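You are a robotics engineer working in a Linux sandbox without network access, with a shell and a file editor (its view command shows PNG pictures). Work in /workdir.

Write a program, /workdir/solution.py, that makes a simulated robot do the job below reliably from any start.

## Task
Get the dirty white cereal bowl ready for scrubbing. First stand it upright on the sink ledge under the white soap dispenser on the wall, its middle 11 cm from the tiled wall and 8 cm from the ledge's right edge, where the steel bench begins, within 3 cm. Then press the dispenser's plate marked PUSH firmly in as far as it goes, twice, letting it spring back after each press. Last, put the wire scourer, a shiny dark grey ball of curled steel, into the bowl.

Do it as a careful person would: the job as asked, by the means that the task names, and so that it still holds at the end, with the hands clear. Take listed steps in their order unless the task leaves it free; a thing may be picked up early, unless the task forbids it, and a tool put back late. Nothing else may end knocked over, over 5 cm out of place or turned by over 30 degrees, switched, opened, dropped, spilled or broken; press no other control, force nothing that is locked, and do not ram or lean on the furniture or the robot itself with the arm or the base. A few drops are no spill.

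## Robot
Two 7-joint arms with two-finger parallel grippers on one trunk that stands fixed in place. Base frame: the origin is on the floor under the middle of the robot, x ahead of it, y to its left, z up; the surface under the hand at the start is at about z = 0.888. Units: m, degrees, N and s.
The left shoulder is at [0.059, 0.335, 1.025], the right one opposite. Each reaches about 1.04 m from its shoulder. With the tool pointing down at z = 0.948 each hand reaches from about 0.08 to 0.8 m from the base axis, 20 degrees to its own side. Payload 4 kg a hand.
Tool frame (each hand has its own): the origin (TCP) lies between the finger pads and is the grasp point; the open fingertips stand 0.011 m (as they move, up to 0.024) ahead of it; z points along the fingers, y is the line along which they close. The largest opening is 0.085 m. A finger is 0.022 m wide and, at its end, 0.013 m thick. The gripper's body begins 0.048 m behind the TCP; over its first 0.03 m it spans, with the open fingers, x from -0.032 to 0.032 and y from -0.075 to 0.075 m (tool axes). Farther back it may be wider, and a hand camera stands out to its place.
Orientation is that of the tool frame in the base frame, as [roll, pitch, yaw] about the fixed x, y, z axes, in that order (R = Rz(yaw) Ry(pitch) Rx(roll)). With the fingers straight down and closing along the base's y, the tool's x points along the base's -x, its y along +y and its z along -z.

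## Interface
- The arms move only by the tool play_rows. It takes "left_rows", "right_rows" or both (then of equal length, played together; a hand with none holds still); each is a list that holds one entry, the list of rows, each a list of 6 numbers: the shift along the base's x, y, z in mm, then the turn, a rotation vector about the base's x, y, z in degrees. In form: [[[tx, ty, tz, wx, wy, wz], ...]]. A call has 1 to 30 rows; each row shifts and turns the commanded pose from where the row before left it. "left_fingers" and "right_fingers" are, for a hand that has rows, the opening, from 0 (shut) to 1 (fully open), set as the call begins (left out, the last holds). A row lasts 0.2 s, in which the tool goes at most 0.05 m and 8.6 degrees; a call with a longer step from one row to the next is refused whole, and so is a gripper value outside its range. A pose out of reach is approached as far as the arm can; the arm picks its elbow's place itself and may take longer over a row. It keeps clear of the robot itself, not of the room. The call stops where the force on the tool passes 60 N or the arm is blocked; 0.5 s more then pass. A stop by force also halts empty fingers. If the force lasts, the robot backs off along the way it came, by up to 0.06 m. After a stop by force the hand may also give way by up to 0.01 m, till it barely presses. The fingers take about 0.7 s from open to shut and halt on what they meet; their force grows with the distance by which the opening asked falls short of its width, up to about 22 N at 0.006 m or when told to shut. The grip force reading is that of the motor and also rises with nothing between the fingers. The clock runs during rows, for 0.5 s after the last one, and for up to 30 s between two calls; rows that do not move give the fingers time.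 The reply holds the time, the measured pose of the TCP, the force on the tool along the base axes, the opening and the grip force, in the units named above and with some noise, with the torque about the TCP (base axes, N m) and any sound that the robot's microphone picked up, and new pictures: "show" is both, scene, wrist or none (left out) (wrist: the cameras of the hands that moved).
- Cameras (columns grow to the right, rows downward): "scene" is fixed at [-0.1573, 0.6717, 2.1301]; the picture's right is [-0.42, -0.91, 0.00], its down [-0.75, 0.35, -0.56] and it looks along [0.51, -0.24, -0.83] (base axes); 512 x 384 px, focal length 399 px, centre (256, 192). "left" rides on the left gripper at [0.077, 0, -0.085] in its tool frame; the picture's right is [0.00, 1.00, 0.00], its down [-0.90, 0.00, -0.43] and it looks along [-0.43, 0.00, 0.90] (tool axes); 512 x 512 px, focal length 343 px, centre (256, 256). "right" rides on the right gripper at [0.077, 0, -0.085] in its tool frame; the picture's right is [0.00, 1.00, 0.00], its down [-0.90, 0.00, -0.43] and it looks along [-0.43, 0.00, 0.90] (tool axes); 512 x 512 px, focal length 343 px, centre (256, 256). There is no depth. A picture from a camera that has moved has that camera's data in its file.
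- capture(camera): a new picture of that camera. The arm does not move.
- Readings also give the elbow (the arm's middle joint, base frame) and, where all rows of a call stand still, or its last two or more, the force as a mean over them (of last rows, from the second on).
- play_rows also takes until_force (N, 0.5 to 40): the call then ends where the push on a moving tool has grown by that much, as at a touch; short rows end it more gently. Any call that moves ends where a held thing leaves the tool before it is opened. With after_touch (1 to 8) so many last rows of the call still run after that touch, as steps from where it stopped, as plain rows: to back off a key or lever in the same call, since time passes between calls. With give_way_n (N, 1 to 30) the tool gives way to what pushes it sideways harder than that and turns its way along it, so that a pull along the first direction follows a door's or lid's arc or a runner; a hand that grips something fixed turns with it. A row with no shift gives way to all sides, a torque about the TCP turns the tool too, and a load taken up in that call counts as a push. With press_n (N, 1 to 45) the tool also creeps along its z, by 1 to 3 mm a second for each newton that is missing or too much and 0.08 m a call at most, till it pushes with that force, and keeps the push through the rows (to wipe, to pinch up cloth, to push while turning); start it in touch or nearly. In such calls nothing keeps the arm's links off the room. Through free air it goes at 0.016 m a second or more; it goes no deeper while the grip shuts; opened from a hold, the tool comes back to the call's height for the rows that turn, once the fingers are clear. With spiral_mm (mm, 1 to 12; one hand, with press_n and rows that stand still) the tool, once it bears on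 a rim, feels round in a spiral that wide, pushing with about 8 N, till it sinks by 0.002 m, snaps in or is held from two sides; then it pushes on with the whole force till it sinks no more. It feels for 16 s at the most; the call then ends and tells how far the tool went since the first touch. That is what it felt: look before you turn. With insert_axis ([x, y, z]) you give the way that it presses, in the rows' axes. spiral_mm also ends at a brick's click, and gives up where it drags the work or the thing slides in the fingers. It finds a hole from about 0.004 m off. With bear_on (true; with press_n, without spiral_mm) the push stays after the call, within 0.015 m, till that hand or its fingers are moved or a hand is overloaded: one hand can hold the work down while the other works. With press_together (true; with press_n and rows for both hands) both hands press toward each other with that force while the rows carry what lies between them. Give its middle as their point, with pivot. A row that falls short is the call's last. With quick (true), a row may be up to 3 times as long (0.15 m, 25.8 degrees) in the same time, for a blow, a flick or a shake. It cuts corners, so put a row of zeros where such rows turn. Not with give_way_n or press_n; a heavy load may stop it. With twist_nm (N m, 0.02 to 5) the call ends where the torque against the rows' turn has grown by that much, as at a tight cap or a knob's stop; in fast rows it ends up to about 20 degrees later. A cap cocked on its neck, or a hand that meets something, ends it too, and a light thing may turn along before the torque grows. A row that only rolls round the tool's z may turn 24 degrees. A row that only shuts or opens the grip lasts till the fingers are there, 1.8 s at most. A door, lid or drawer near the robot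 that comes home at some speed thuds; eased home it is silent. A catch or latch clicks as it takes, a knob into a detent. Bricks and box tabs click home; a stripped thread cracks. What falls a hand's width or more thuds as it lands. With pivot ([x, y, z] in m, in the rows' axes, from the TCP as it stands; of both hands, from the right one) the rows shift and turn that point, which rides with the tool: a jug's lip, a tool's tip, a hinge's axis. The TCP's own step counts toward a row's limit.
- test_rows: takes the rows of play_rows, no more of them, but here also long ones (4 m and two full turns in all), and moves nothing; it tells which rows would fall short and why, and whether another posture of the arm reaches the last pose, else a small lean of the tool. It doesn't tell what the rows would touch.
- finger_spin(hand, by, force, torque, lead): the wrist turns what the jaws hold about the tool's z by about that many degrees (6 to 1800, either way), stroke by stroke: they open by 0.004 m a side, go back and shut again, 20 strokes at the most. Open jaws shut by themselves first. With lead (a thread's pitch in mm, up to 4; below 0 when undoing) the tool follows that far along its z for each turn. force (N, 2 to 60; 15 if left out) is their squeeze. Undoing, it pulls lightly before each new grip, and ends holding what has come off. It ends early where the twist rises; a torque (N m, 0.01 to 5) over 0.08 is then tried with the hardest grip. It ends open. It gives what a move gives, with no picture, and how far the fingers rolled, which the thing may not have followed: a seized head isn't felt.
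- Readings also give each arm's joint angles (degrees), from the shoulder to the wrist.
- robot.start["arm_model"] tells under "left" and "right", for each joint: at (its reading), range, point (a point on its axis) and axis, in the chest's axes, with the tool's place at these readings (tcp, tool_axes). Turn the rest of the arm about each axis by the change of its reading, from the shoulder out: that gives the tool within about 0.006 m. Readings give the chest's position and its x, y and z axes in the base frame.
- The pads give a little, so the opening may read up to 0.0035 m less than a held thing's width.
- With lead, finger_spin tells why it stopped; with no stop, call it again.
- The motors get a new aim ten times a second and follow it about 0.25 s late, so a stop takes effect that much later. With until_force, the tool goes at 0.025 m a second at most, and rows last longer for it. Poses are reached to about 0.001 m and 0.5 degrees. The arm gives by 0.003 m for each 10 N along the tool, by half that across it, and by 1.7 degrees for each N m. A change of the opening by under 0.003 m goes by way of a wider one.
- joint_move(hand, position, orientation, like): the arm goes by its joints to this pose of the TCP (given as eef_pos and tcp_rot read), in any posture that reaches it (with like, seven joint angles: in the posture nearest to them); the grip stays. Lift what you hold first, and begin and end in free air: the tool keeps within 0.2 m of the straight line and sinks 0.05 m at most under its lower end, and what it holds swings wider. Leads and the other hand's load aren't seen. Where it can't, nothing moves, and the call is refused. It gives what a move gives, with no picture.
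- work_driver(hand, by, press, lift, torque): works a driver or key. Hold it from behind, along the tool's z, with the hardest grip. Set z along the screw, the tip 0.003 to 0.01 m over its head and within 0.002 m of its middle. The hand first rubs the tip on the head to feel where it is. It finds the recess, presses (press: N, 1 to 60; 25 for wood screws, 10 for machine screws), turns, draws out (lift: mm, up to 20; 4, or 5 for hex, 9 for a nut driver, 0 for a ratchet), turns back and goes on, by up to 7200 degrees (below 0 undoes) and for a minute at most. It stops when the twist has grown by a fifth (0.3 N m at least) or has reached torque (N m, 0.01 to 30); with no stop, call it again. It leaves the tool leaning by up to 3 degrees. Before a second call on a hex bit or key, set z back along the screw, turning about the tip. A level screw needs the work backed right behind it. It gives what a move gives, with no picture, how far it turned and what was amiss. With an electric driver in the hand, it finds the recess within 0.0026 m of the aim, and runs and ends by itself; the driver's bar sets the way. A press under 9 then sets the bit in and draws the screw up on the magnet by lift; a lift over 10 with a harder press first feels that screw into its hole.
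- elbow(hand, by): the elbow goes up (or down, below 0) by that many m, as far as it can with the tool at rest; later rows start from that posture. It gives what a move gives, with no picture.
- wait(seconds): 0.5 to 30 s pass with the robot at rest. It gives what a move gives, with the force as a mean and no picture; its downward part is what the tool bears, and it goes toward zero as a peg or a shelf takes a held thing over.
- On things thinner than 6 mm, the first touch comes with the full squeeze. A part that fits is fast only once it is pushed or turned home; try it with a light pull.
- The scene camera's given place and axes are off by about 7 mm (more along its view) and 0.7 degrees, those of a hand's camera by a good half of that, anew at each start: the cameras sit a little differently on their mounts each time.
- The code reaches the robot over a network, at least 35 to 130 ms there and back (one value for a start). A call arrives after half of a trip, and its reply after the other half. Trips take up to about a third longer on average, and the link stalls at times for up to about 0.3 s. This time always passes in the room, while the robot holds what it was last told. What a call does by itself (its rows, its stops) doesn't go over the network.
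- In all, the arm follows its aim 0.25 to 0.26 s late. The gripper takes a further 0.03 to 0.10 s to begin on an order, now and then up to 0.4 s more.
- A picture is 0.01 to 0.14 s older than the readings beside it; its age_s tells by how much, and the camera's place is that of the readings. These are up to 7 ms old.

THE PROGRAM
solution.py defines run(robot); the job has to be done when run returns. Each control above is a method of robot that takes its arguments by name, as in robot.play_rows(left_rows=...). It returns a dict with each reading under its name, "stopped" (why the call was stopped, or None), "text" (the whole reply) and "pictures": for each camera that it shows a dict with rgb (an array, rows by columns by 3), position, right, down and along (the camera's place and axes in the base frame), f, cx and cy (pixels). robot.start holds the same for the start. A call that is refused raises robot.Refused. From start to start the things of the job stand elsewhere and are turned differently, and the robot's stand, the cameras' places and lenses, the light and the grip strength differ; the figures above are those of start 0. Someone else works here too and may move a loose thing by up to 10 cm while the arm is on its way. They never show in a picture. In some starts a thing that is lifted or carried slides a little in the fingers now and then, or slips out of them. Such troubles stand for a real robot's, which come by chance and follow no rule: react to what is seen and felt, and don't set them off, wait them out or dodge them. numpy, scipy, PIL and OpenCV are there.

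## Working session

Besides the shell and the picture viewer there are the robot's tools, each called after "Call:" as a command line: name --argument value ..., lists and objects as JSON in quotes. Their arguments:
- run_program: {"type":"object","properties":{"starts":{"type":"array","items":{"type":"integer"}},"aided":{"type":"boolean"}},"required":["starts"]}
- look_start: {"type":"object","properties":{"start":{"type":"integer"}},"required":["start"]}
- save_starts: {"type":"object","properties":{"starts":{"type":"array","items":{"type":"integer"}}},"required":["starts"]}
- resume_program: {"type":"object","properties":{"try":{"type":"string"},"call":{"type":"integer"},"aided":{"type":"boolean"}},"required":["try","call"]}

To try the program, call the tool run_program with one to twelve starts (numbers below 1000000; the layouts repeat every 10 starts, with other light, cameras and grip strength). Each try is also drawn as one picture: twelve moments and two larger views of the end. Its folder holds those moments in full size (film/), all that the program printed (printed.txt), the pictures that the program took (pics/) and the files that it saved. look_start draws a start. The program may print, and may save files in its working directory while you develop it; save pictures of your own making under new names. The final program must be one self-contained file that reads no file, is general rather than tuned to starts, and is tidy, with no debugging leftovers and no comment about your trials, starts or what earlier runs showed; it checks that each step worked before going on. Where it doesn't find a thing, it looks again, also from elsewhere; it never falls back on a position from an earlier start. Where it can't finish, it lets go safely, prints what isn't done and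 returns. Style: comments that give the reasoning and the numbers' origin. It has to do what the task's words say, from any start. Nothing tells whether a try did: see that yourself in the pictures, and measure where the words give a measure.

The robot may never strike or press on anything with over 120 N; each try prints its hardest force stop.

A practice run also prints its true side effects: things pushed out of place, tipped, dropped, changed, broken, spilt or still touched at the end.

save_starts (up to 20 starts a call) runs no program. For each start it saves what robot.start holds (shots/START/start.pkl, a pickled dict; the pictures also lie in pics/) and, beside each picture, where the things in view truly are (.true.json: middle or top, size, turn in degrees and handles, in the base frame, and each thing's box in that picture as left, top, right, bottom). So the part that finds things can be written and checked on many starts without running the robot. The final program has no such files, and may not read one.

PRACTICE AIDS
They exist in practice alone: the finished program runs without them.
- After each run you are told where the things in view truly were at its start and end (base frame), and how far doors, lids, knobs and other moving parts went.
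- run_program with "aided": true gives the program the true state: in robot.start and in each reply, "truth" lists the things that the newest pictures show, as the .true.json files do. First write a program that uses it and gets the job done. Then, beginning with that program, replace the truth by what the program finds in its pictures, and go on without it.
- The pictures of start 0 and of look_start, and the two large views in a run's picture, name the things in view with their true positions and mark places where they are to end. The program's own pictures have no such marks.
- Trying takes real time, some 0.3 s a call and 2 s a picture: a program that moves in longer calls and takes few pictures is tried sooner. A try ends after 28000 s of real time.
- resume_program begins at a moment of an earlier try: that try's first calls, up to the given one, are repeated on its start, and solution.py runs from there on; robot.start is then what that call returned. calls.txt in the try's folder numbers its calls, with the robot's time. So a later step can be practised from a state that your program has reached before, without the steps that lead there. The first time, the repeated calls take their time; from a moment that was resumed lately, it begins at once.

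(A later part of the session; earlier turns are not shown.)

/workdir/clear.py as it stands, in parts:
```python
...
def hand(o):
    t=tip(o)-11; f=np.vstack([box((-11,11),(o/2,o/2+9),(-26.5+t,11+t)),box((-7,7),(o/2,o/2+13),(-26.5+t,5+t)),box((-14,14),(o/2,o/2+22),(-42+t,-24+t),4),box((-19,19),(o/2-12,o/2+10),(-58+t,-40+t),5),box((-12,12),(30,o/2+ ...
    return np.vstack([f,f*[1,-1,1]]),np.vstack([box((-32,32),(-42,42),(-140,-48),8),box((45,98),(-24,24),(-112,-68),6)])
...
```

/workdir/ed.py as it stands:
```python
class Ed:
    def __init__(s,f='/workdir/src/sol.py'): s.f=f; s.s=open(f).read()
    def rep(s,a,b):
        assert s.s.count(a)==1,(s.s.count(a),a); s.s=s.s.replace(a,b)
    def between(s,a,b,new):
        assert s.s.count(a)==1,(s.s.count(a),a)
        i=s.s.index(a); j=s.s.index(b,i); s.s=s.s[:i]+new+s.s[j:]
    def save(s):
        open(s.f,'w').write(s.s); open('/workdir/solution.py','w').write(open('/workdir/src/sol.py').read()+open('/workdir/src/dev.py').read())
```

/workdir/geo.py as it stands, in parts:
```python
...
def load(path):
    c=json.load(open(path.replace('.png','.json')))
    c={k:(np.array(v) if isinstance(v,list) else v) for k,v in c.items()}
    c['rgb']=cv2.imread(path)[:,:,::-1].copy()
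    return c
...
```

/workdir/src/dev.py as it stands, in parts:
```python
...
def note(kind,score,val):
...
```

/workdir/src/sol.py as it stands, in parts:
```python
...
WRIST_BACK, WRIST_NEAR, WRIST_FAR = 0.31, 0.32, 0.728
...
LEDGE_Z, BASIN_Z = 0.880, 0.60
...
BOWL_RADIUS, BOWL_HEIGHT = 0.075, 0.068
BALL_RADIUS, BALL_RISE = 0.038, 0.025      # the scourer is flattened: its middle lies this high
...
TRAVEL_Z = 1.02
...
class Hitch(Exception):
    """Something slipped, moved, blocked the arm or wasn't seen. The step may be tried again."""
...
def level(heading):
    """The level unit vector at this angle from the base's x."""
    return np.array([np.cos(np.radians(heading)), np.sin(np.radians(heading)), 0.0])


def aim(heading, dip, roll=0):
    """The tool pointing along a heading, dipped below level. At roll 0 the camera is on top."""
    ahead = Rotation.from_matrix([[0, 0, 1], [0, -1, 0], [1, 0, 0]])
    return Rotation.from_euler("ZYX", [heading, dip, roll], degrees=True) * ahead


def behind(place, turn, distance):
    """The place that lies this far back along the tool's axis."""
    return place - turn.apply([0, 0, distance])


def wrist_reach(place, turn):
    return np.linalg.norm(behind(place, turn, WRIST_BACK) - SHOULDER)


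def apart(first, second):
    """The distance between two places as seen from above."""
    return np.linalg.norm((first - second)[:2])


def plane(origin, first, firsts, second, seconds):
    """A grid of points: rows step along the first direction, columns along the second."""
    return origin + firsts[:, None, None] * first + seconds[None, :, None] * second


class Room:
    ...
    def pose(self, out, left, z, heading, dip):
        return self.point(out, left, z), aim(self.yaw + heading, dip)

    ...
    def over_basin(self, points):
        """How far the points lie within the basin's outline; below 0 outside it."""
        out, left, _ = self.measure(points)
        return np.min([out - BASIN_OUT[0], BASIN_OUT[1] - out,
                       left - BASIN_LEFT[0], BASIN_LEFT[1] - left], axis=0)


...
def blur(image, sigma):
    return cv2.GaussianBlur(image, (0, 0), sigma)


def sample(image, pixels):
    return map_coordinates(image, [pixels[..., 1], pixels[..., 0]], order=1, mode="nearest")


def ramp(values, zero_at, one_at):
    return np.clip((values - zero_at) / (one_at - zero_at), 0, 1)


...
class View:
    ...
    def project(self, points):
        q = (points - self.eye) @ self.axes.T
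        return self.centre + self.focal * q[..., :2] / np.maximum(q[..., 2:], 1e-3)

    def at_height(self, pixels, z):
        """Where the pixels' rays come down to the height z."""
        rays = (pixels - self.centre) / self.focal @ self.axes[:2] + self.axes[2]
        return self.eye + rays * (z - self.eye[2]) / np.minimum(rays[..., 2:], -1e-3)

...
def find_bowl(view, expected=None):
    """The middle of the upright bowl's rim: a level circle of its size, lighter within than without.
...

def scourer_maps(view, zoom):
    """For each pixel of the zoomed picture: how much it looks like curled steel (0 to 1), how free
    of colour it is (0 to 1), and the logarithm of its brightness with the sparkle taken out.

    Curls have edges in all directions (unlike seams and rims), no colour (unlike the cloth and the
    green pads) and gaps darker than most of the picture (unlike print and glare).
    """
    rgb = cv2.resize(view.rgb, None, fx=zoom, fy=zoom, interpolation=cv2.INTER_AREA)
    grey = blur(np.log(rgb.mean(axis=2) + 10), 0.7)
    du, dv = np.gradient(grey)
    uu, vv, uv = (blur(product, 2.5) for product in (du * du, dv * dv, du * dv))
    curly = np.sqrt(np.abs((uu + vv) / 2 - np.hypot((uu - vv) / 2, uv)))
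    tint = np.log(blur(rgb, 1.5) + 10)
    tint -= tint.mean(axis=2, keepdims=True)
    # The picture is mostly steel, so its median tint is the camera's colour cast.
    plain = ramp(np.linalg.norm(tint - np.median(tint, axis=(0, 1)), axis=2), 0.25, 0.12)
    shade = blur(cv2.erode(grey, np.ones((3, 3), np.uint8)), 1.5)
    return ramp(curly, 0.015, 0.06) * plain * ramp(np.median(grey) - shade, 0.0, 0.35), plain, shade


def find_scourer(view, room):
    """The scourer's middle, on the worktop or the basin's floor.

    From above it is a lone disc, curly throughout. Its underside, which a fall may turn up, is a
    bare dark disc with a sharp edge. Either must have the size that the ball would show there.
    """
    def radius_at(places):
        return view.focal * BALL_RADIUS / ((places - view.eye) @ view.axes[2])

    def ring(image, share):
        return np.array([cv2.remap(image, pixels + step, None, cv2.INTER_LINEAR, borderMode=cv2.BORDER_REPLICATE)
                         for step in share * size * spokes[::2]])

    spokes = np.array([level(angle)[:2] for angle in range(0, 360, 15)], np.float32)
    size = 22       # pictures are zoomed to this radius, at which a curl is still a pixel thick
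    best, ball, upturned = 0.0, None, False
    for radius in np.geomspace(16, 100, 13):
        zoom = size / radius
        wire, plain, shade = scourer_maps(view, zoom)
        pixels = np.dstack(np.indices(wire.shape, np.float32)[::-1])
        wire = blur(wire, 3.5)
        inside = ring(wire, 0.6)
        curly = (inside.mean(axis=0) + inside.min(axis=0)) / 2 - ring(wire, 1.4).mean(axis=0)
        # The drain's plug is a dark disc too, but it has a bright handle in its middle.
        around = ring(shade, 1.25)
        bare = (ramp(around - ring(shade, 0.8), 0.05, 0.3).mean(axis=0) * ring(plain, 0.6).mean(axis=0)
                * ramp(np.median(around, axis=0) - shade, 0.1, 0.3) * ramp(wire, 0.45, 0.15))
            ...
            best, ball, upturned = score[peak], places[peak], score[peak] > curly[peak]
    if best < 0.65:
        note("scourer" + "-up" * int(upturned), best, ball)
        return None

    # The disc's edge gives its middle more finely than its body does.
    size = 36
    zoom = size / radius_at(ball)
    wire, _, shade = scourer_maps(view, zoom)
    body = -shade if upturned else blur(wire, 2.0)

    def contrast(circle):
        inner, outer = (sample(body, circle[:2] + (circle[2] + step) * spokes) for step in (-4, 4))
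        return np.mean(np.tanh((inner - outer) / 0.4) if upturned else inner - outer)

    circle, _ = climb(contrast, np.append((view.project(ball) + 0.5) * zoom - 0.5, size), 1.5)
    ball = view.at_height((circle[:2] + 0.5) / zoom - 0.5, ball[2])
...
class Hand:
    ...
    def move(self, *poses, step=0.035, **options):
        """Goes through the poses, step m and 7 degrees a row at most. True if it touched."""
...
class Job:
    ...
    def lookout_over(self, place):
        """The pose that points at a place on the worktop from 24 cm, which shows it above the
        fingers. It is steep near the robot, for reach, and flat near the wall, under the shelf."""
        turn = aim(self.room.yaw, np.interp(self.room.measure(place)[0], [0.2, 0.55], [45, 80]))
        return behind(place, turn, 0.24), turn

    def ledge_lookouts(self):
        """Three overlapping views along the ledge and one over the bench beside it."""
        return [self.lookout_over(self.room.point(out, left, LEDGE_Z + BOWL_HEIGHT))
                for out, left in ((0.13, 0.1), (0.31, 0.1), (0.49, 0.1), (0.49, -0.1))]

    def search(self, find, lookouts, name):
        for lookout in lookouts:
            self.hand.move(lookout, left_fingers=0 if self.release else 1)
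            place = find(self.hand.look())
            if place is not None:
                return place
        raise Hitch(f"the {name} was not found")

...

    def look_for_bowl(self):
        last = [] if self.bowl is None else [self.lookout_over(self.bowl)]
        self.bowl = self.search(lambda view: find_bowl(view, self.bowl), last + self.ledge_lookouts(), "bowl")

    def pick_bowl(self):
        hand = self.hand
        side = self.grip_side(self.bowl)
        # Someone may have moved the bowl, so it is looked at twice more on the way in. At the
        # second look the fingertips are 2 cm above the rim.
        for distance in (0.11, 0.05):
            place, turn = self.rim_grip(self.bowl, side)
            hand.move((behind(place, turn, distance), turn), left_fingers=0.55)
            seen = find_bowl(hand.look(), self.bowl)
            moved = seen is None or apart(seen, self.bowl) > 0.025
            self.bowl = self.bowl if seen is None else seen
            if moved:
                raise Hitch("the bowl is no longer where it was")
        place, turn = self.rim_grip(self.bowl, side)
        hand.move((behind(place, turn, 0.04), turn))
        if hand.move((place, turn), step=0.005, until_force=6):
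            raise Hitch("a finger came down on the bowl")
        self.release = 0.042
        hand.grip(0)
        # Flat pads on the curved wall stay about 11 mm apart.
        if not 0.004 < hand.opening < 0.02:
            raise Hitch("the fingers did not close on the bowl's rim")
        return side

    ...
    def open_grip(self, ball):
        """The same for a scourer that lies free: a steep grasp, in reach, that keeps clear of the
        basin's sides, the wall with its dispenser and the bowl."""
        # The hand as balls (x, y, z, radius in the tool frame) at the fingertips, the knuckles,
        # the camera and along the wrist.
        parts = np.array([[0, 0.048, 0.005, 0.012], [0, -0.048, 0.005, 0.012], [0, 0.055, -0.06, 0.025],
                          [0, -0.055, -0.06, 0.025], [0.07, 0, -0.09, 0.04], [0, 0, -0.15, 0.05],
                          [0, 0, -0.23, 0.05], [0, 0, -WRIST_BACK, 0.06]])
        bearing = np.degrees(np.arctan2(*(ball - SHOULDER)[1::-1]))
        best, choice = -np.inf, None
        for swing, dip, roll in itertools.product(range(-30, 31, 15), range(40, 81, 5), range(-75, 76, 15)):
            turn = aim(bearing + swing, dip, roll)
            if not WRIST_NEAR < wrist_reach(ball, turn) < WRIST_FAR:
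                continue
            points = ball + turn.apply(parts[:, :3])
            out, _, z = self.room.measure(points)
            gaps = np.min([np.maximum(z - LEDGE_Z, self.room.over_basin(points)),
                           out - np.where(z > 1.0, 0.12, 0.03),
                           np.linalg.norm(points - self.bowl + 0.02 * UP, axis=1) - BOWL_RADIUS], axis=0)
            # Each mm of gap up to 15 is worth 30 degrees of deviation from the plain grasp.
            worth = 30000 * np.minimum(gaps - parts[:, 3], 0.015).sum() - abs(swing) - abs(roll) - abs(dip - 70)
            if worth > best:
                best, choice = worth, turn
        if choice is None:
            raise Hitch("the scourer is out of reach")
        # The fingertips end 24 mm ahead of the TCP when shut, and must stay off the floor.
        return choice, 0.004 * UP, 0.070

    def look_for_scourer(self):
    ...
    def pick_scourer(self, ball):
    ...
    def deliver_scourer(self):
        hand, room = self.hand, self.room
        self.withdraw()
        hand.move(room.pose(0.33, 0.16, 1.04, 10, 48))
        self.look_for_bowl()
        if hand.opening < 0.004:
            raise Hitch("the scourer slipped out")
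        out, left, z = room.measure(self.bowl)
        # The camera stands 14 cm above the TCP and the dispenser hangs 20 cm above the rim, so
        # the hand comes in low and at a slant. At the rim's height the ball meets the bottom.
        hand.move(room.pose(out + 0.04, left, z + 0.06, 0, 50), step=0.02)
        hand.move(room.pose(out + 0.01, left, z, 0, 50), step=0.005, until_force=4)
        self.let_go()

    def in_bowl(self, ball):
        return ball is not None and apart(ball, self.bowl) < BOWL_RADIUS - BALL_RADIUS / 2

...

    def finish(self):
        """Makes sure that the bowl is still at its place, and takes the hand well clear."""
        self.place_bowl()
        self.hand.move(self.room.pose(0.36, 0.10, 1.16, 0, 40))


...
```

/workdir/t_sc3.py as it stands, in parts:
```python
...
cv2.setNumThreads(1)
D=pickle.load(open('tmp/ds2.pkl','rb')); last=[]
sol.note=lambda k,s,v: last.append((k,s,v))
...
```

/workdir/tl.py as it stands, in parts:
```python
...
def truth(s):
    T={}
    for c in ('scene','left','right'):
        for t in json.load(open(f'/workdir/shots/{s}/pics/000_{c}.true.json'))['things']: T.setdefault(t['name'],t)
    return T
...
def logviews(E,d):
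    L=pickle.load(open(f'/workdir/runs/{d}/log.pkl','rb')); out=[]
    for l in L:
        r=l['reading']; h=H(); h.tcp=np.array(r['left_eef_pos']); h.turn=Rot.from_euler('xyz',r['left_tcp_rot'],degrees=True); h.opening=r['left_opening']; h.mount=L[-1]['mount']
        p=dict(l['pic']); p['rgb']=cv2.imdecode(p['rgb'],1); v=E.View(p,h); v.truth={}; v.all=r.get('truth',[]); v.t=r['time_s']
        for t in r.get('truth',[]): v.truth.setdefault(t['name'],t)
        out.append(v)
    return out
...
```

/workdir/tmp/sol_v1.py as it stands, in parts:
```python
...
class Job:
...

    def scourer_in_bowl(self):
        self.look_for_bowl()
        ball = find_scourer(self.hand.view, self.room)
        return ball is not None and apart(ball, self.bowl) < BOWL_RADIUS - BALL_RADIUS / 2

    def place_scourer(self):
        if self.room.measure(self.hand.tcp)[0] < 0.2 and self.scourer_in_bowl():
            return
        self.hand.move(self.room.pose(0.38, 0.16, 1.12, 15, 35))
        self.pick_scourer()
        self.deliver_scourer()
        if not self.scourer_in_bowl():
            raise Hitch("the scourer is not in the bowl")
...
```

View /workdir/tmp/m.png

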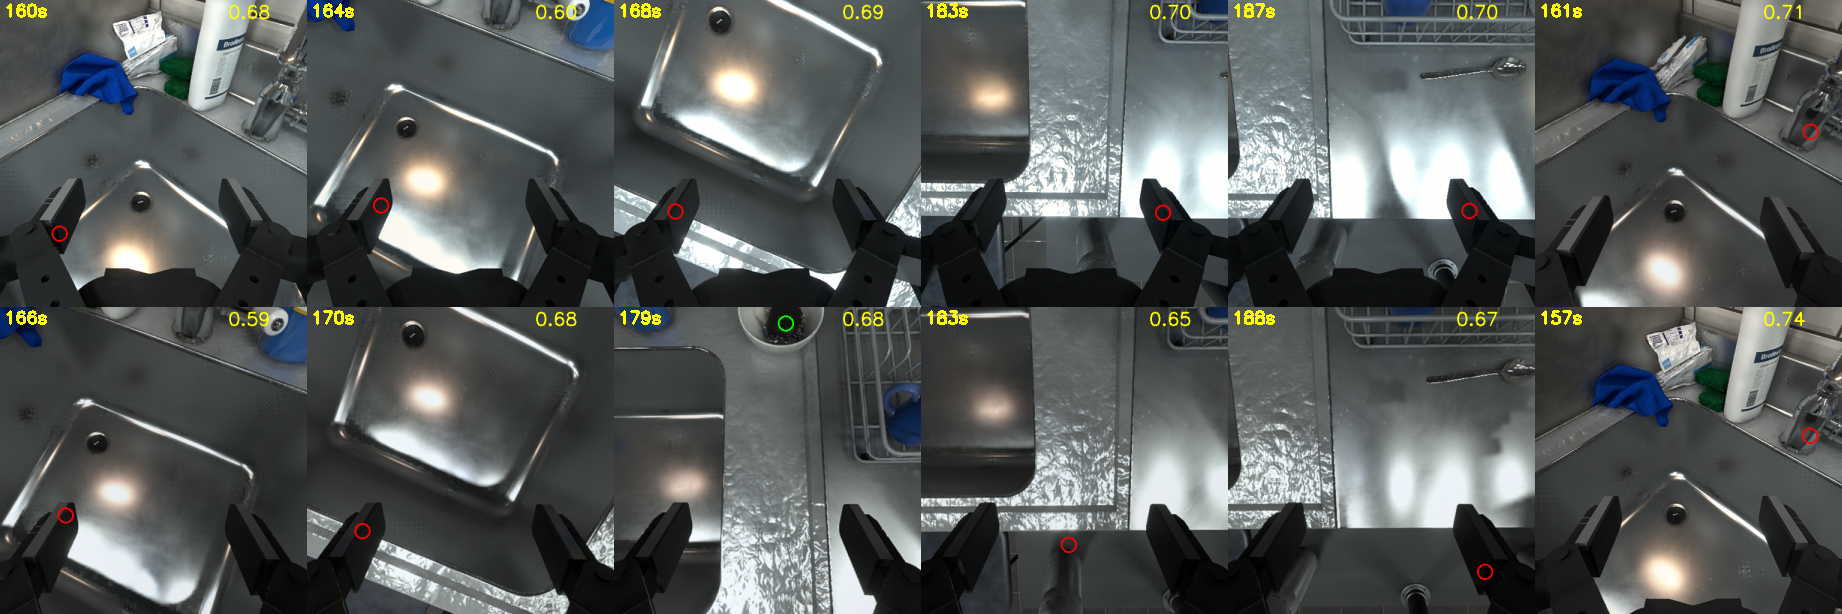

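```bash
cd /workdir && cat > crop_up.py <<'EOF'
import sys; sys.path.insert(0,'/workdir')
from tl import *; import sol
D=pickle.load(open('tmp/ds2.pkl','rb')); ims=[]
for i,(d,v,room,c) in enumerate(D):
    if c is None or c[1]>.8 and c[2]>.8: continue
    px=v.project(c); r=v.focal*.038/((c-v.eye)@v.axes[2])
    if not((px>10).all() and (px<500).all()) or r<0: continue
    s=75/(2*r); M=np.array([[s,0,75-s*px[0]],[0,s,75-s*px[1]]])
    im=cv2.warpAffine(v.rgb[:,:,::-1].astype(np.uint8),M,(150,150),flags=cv2.INTER_AREA); cv2.putText(im,f'{i} r{r:.0f}',(2,12),0,.45,(0,255,255),1); ims.append(im)
print(len(ims))
while len(ims)%11: ims.append(ims[0]*0)
cv2.imwrite('tmp/m.png',np.vstack([np.hstack(ims[i:i+11]) for i in range(0,len(ims),11)]))
EOF
python3 crop_up.py
```

```text
42
```

View /workdir/tmp/m.png

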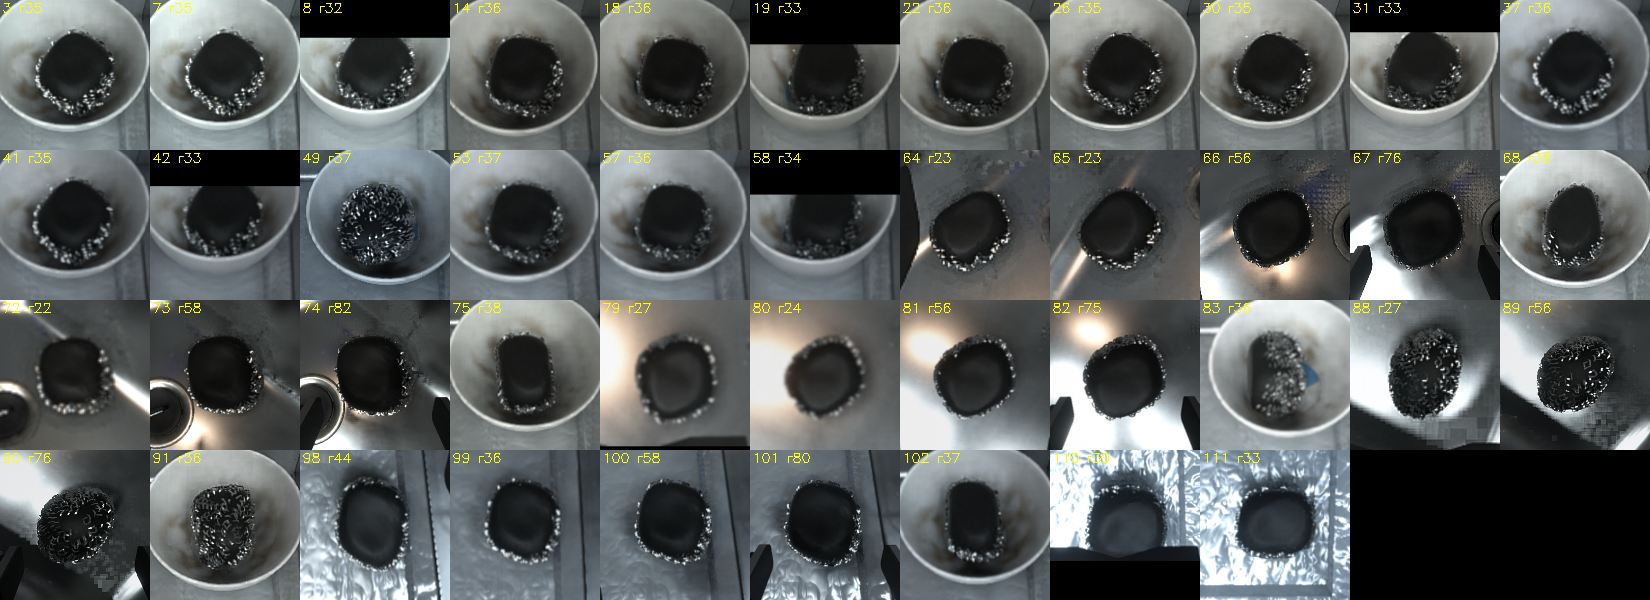

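```bash
cd /workdir && cat > feat.py <<'EOF'
import sys; sys.path.insert(0,'/workdir')
from tl import *; import sol,time
from sol import *
from multiprocessing import Pool
cv2.setNumThreads(1)
D=pickle.load(open('tmp/ds2.pkl','rb'))
def one(i):
    d,view,room,c=D[i]; out=[]
    def radius_at(places): return view.focal * BALL_RADIUS / ((places - view.eye) @ view.axes[2])
    def ring(image, share):
        return np.array([cv2.remap(image, pixels + step, None, cv2.INTER_LINEAR, borderMode=cv2.BORDER_REPLICATE) for step in share * size * spokes[::2]])
    spokes = np.array([level(angle)[:2] for angle in range(0, 360, 15)], np.float32); size=22
    for radius in np.geomspace(16, 100, 13):
        zoom=size/radius; wire,plain,shade=scourer_maps(view,zoom)
        pixels=np.dstack(np.indices(wire.shape,np.float32)[::-1])[::2,::2].copy()
        wire=blur(wire,3.5); around=ring(shade,1.25); step=ramp(around-ring(shade,.8),.05,.3)
        core=np.concatenate([ring(shade,.5),ring(shade,.25),shade[None,::2,::2]])
        F=np.array([step.mean(0),step.min(0),ring(plain,.6).mean(0),np.median(around,0)-shade[::2,::2],wire[::2,::2],ring(wire,.95).mean(0),np.median(ring(wire,.95),0),np.ptp(core,axis=0),core.mean(0)-np.percentile(shade,3),ring(wire,1.4).mean(0)])
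        top, low = (view.at_height((pixels + 0.5) / zoom - 0.5, z + BALL_RISE) for z in (LEDGE_Z, BASIN_Z))
        falls = room.over_basin(top) > BALL_RADIUS; places = np.where(falls[..., None], low, top)
        ok=(np.abs(radius_at(places) / radius - 1) < 0.1) & (~falls | (room.over_basin(low) > 0))&(F[0]>.6)&(F[2]>.6)&(F[3]>.1)
        e=np.full(ok.shape,1.) if c is None else np.linalg.norm((places-c)[...,:2],axis=-1)
        out.append(np.vstack([F[:,ok],e[ok]]).T)
    return np.vstack(out)
t=time.time(); R=Pool(2).map(one,range(len(D))); pickle.dump(R,open('tmp/feat.pkl','wb')); print(time.time()-t)
EOF
python3 feat.py
cat > feat2.py <<'EOF'
import sys; sys.path.insert(0,'/workdir')
from tl import *; import sol; from sol import ramp
D=pickle.load(open('tmp/ds2.pkl','rb')); R=pickle.load(open('tmp/feat.pkl','rb'))
up=[64,65,66,67,72,73,74,79,80,81,82,98,99,100,101,110,111]
def base(F): return F[:,0]*F[:,2]*ramp(F[:,3],.1,.3)*ramp(F[:,4],.45,.15)
print('stepmean stepmin plain dark wire0 fringe fringemed ptp absdark outer err')
for i in up:
    F=R[i]; m=F[:,-1]<.02
    if m.any(): s=base(F)*m+.01*F[:,5]*m; print(i,np.round(F[s.argmax()],2))
fs=[]
for i,F in enumerate(R):
    m=F[:,-1]>.05
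    if m.any(): s=base(F)*m; fs.append((s.max(),i,F[s.argmax()]))
for s,i,f in sorted(fs,key=lambda x:-x[0])[:16]: print('false %.2f'%s,i,np.round(f,2))
EOF
python3 feat2.py
```

```text
86.24145436286926
stepmean stepmin plain dark wire0 fringe fringemed ptp absdark outer err
64 [1.   1.   1.   0.74 0.01 0.67 0.8  0.33 0.18 0.17 0.01]
65 [1.   1.   1.   0.69 0.   0.65 0.7  0.28 0.34 0.19 0.  ]
66 [1.   1.   1.   0.93 0.   0.56 0.59 0.23 0.41 0.08 0.  ]
67 [1.   1.   1.   1.2  0.11 0.54 0.54 0.51 0.25 0.12 0.  ]
72 [1.   1.   1.   0.83 0.03 0.69 0.72 0.44 0.2  0.13 0.  ]
73 [1.   1.   1.   0.91 0.08 0.56 0.58 0.53 0.29 0.11 0.  ]
74 [1.   1.   1.   0.84 0.09 0.65 0.62 0.74 0.33 0.15 0.  ]
79 [1.   1.   1.   0.8  0.03 0.67 0.72 0.38 0.34 0.04 0.01]
80 [1.   1.   1.   1.04 0.03 0.45 0.49 0.4  0.58 0.01 0.01]
81 [1.   1.   1.   1.02 0.02 0.66 0.67 0.45 0.71 0.08 0.  ]
82 [1.   1.   1.   1.03 0.01 0.61 0.67 0.53 0.6  0.07 0.  ]
98 [1.   1.   1.   0.65 0.01 0.61 0.55 0.36 0.61 0.09 0.01]
99 [1.   1.   1.   0.85 0.01 0.75 0.75 0.31 0.41 0.11 0.01]
100 [1.   1.   1.   1.05 0.02 0.73 0.76 0.39 0.15 0.22 0.  ]
101 [1.   1.   1.   1.21 0.04 0.71 0.72 0.54 0.19 0.19 0.  ]
110 [0.75 0.   1.   0.54 0.01 0.47 0.49 0.67 0.77 0.14 0.01]
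111 [1.   1.   1.   0.89 0.01 0.57 0.59 0.55 0.98 0.02 0.  ]
false 0.91 72 [ 0.91  0.    1.    1.06  0.05  0.28  0.19  0.82 -0.4   0.13  0.35]
false 0.91 105 [0.91 0.   1.   0.47 0.11 0.22 0.09 0.72 0.05 0.2  0.4 ]
false 0.91 69 [ 0.91  0.    1.    1.07  0.15  0.24  0.16  0.87 -0.33  0.13  0.42]
false 0.90 100 [0.9  0.   1.   1.26 0.06 0.4  0.37 2.01 0.44 0.12 0.14]
false 0.89 78 [0.89 0.   1.   0.61 0.15 0.16 0.04 0.72 0.05 0.14 0.39]
false 0.89 27 [0.89 0.26 1.   0.4  0.04 0.34 0.17 0.57 0.98 0.12 0.41]
false 0.88 99 [0.88 0.   1.   1.64 0.   0.2  0.06 0.53 0.36 0.03 0.18]
false 0.88 54 [0.88 0.39 1.   0.34 0.08 0.38 0.27 0.59 0.89 0.16 0.41]
false 0.87 81 [0.87 0.35 1.   1.06 0.03 0.33 0.24 0.77 0.3  0.11 0.14]
false 0.87 73 [0.87 0.36 1.   1.17 0.03 0.28 0.18 1.45 0.18 0.18 0.15]
false 0.87 46 [ 0.87  0.    1.    1.    0.1   0.28  0.21  0.77 -0.36  0.13  0.42]
false 0.87 87 [0.87 0.43 1.   0.4  0.04 0.4  0.29 0.7  0.82 0.17 0.44]
false 0.87 11 [0.87 0.4  1.   0.4  0.04 0.38 0.32 0.61 0.91 0.17 0.27]
false 0.86 95 [ 0.86  0.    1.    1.14  0.02  0.26  0.2   0.75 -0.47  0.11  0.66]
false 0.86 92 [ 0.86  0.    1.    1.14  0.01  0.24  0.2   0.76 -0.48  0.11  0.39]
false 0.86 71 [0.86 0.03 1.   0.43 0.   0.   0.   0.7  1.67 0.   0.59]
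```

```bash
cd /workdir && cat > feat3.py <<'EOF'
import sys; sys.path.insert(0,'/workdir')
from tl import *; import sol; from sol import ramp
D=pickle.load(open('tmp/ds2.pkl','rb')); R=pickle.load(open('tmp/feat.pkl','rb'))
up=[64,65,66,67,72,73,74,79,80,81,82,98,99,100,101,110,111]
V={'a':lambda F:F[:,0]*ramp(F[:,3],.1,.3)*ramp(F[:,4],.45,.15)*ramp(F[:,6],.25,.5),
   'b':lambda F:F[:,0]*ramp(F[:,3],.3,.6)*ramp(F[:,6]-F[:,4],.2,.45),
   'c':lambda F:(F[:,0]+F[:,1])/2*ramp(F[:,3],.3,.6)*ramp(F[:,6]-F[:,4],.2,.45),
   'd':lambda F:F[:,0]*ramp(F[:,3],.3,.6)*ramp(F[:,6]-F[:,9],.1,.4),
   'e':lambda F:F[:,0]*ramp(F[:,3],.3,.6)*ramp(F[:,6]-np.maximum(F[:,9],F[:,4]),.1,.4),
   'f':lambda F:F[:,0]**2*ramp(F[:,3],.3,.6)*ramp(F[:,6]-np.maximum(F[:,9],F[:,4]),.1,.4),
   }
for k,f in V.items():
    t=sorted((round(float((f(R[i])*(R[i][:,-1]<.02)).max()),2),i) for i in up)
    fs=sorted(((round(float((f(F)*(F[:,-1]>.05)).max()),2),i) for i,F in enumerate(R) if len(F)),reverse=True)
    print(k,t[:4],fs[:5])
EOF
python3 feat3.py
```

```text
a [(0.72, 110), (1.0, 64), (1.0, 65), (1.0, 66)] [(0.75, 49), (0.75, 32), (0.75, 3), (0.72, 66), (0.7, 33)]
b [(0.64, 110), (1.0, 64), (1.0, 65), (1.0, 66)] [(0.76, 111), (0.75, 32), (0.75, 3), (0.72, 43), (0.71, 66)]
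c [(0.32, 110), (1.0, 64), (1.0, 65), (1.0, 66)] [(0.38, 111), (0.38, 32), (0.38, 3), (0.36, 43), (0.35, 66)]
d [(0.58, 110), (1.0, 64), (1.0, 65), (1.0, 66)] [(0.7, 81), (0.65, 100), (0.62, 68), (0.6, 56), (0.59, 30)]
e [(0.58, 110), (1.0, 64), (1.0, 65), (1.0, 66)] [(0.65, 100), (0.58, 81), (0.57, 33), (0.53, 44), (0.49, 3)]
f [(0.43, 110), (1.0, 64), (1.0, 65), (1.0, 66)] [(0.5, 100), (0.46, 81), (0.37, 33), (0.37, 3), (0.36, 44)]
```

```bash
cd /workdir && cat > e1.py <<'EOF'
from ed import Ed
e=Ed()
e.between('def scourer_maps(view, zoom):','    rgb = cv2.resize','''def bowl_holds_scourer(view, bowl):
    """Whether a dark body shows in the bowl's opening. Either way up, the scourer covers about a
    third of it and is less than half as bright as the china, which stains and shadows are not."""
    steps = np.arange(-BOWL_RADIUS, BOWL_RADIUS, 0.002)
    points = plane(bowl, level(0), steps, level(90), steps)
    opening = points[np.linalg.norm(points - bowl, axis=2) < BOWL_RADIUS - 0.006]
    shades = sample(blur(view.log, 2.0), view.project(opening))
    note("filled", np.mean(shades < np.percentile(shades, 70) - np.log(2)), None)
    return np.mean(shades < np.percentile(shades, 70) - np.log(2)) > 0.07


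def scourer_maps(view, zoom):
    """For each pixel of the zoomed picture: how much it looks like curled steel (0 to 1), and the
    logarithm of its brightness with the sparkle taken out.

    Curls have edges in all directions (unlike seams and rims), no colour (unlike the cloth and the
    green pads) and gaps darker than most of the picture (unlike print and glare).
    """
''')
e.rep("ramp(np.median(grey) - shade, 0.0, 0.35), plain, shade","ramp(np.median(grey) - shade, 0.0, 0.35), shade")
e.rep('''bare dark disc with a sharp edge. Either must have the size that the ball would show there.''','''bare dark disc with a fringe of curls. Either must have the size that the ball would show there.''')
e.between("        wire, plain, shade = scourer_maps(view, zoom)","        top, low = ",'''        wire, shade = scourer_maps(view, zoom)
        wire = blur(wire, 3.5)
        tried = np.s_[::2, ::2]
        pixels = np.dstack(np.indices(wire.shape, np.float32)[::-1])[tried]
        inside, outside = ring(wire, 0.6), ring(wire, 1.4).mean(axis=0)
        curly = (inside.mean(axis=0) + inside.min(axis=0)) / 2 - outside
        # The fringe tells the underside from the fingers, the dark middle from the drain's plug.
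        around = ring(shade, 1.25)
        edge = ramp(around - ring(shade, 0.8), 0.05, 0.3).mean(axis=0)
        fringe = np.median(ring(wire, 0.95), axis=0) - np.maximum(outside, wire[tried])
        bare = edge ** 2 * ramp(fringe, 0.1, 0.4) * ramp(np.median(around, axis=0) - shade[tried], 0.3, 0.6)
        score = np.maximum(curly, bare)
''')
e.rep("    wire, _, shade = scourer_maps(view, zoom)","    wire, shade = scourer_maps(view, zoom)")
e.between("    def look_for_bowl(self):","    def pick_bowl",'''    def look_for_bowl(self, *first):
        """From any lookouts given, then from over its last place, then all along the ledge."""
        last = [] if self.bowl is None else [self.lookout_over(self.bowl)]
        lookouts = [*first, *last, *self.ledge_lookouts()]
        self.bowl = self.search(lambda view: find_bowl(view, self.bowl), lookouts, "bowl")

''')
e.rep('''range(-30, 31, 15), range(40, 81, 5), range(-75, 76, 15)):
            turn = aim(bearing + swing, dip, roll)
            if not WRIST_NEAR < wrist_reach(ball, turn) < WRIST_FAR:
                continue''','''range(-45, 46, 15), range(40, 106, 5), range(-75, 76, 15)):
            turn = aim(bearing + swing, dip, roll)
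            if not all(WRIST_NEAR < wrist_reach(behind(ball, turn, back), turn) < WRIST_FAR for back in (0, 0.13)):
                continue''')
e.rep('''        hand.move(room.pose(0.33, 0.16, 1.04, 10, 48))
        self.look_for_bowl()
''','''        # From here the bowl shows just above the held ball, which would not have far to fall.
        self.look_for_bowl(room.pose(0.29, 0.11, TRAVEL_Z + 0.01, 0, 40))
''')
e.between("    def in_bowl(self, ball):","    def finish",'''    def scourer_in_bowl(self):
        self.look_for_bowl()
        return bowl_holds_scourer(self.hand.view, self.bowl)

    def place_scourer(self):
        if not self.scourer_in_bowl():
            self.pick_scourer(self.look_for_scourer())
            self.deliver_scourer()
            if not self.scourer_in_bowl():
                raise Hitch("the scourer is not in the bowl")

''')
e.save()
EOF
python3 e1.py && cat > t_fill.py <<'EOF'
import sys; sys.path.insert(0,'/workdir')
from tl import *; import sol
last=[]; sol.note=lambda k,s,v: last.append(s)
F=[];E=[]
for d in sorted(glob.glob('runs/01[1456]_*')):
    for v in logviews(sol,d[5:]):
        if 'cereal bowl' not in v.truth: continue
        b=np.array(v.truth['cereal bowl']['centre'])+[0,0,.034]
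        if abs(b[0]-.8)>.07 or np.linalg.norm(sol.behind(b,v.turn,.24)-v.tcp)>.02 or v.opening<.06: continue
        s=v.truth.get('wire scourer'); full=s is not None and sol.apart(np.array(s['centre']),b)<.06
        sol.bowl_holds_scourer(v,b); (F if full else E).append(round(float(last[-1]),3))
print(sorted(F),sorted(E)[::-1])
EOF
python3 t_fill.py; sed -i 's/ and c\[2\]>.908 else/ and c[2]>.908 else/' t_sc3.py; python3 t_sc3.py
```

```text
[0.225, 0.226, 0.237, 0.241, 0.241, 0.241, 0.285, 0.29, 0.292, 0.296, 0.302, 0.312, 0.315, 0.317, 0.323, 0.327, 0.33, 0.333, 0.334, 0.343, 0.345, 0.345, 0.347, 0.348, 0.35, 0.352, 0.369, 0.374, 0.38, 0.383, 0.392] [0.034, 0.03, 0.025, 0.024, 0.024, 0.024, 0.023, 0.023, 0.022, 0.022, 0.02, 0.02, 0.019, 0.019, 0.019, 0.017, 0.017, 0.017, 0.017]
('basin', 'scourer') 3 [(0.75, 0), (0.86, 4), (0.89, 6)] maxerr 6
('basin', 'scourer-up') 11 [(1.0, 3), (1.0, 3), (1.0, 3), (1.0, 4), (1.0, 4), (1.0, 4), (1.0, 4), (1.0, 4), (1.0, 4)] maxerr 7
('bowl', 'scourer') 3 [(0.58, 17), (0.79, 14), (0.9, 2)] maxerr 17
('bowl', 'scourer-up') 19 [(0.67, 16), (0.69, 3), (0.69, 5), (0.74, 12), (0.74, 14), (0.75, 15), (0.79, 12), (0.79, 15), (0.84, 11)] maxerr 16
('corner', 'scourer') 36 [(0.84, 4), (0.84, 6), (0.84, 7), (0.85, 4), (0.85, 5), (0.85, 5), (0.87, 4), (0.87, 4), (0.88, 5)] maxerr 8
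('false', 'scourer') 32 [(0.44, '32@183'), (0.46, '30@187'), (0.46, '34@157'), (0.47, '34@181'), (0.49, '34@163'), (0.54, '43@141')] 
('false', 'scourer-up') 2 [(0.28, '37@192'), (0.37, '34@185')] 
('ledge', 'scourer-up') 6 [(0.43, 13), (1.0, 3), (1.0, 4), (1.0, 5), (1.0, 6), (1.0, 7)] maxerr 13
cpu 1.4383934182589289
```

```bash
cd /workdir && python3 - <<'EOF'
from ed import Ed
e=Ed(); e.rep("- np.log(2)) > 0.07","- np.log(2)) > 0.1"); e.save()
EOF
(cat src/sol.py src/dev.py; echo CHEAT=0; cat src/drop.py) > solution.py; python3 -c "import ast;ast.parse(open('solution.py').read())"; cat rep.py
```

```text
import sys,glob,pickle,numpy as np,re
# summary of dev runs: rep.py 011 [v]
REF=[('scouring pad','lo',[0.811,0.972,0.894]),('scouring pad','up',[0.831,0.993,0.919]),('microfibre cloth','cl',[0.69,1.102,0.902]),('wad of empty wrappers','wad',[0.82,1.071,0.912]),('empty descaler sachet','sach',[0.814,1.101,0.962]),('cream cleaner bottle','bot',[0.811,0.904,1.028])]
for d in sorted(glob.glob(f'runs/{sys.argv[1]}_start*'),key=lambda x:int(x.split('start')[1])):
    N=open(d+'/notes.txt').read().strip().split('\n'); L=pickle.load(open(d+'/log.pkl','rb'))
    print(d[5:],'|',open(d+'/printed.txt').read().strip().replace('\n',' ')[:400])
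    if len(sys.argv)>2: print('   ','; '.join(re.sub(r'^\d+s ','',n).replace(', ',',') for n in N))
```

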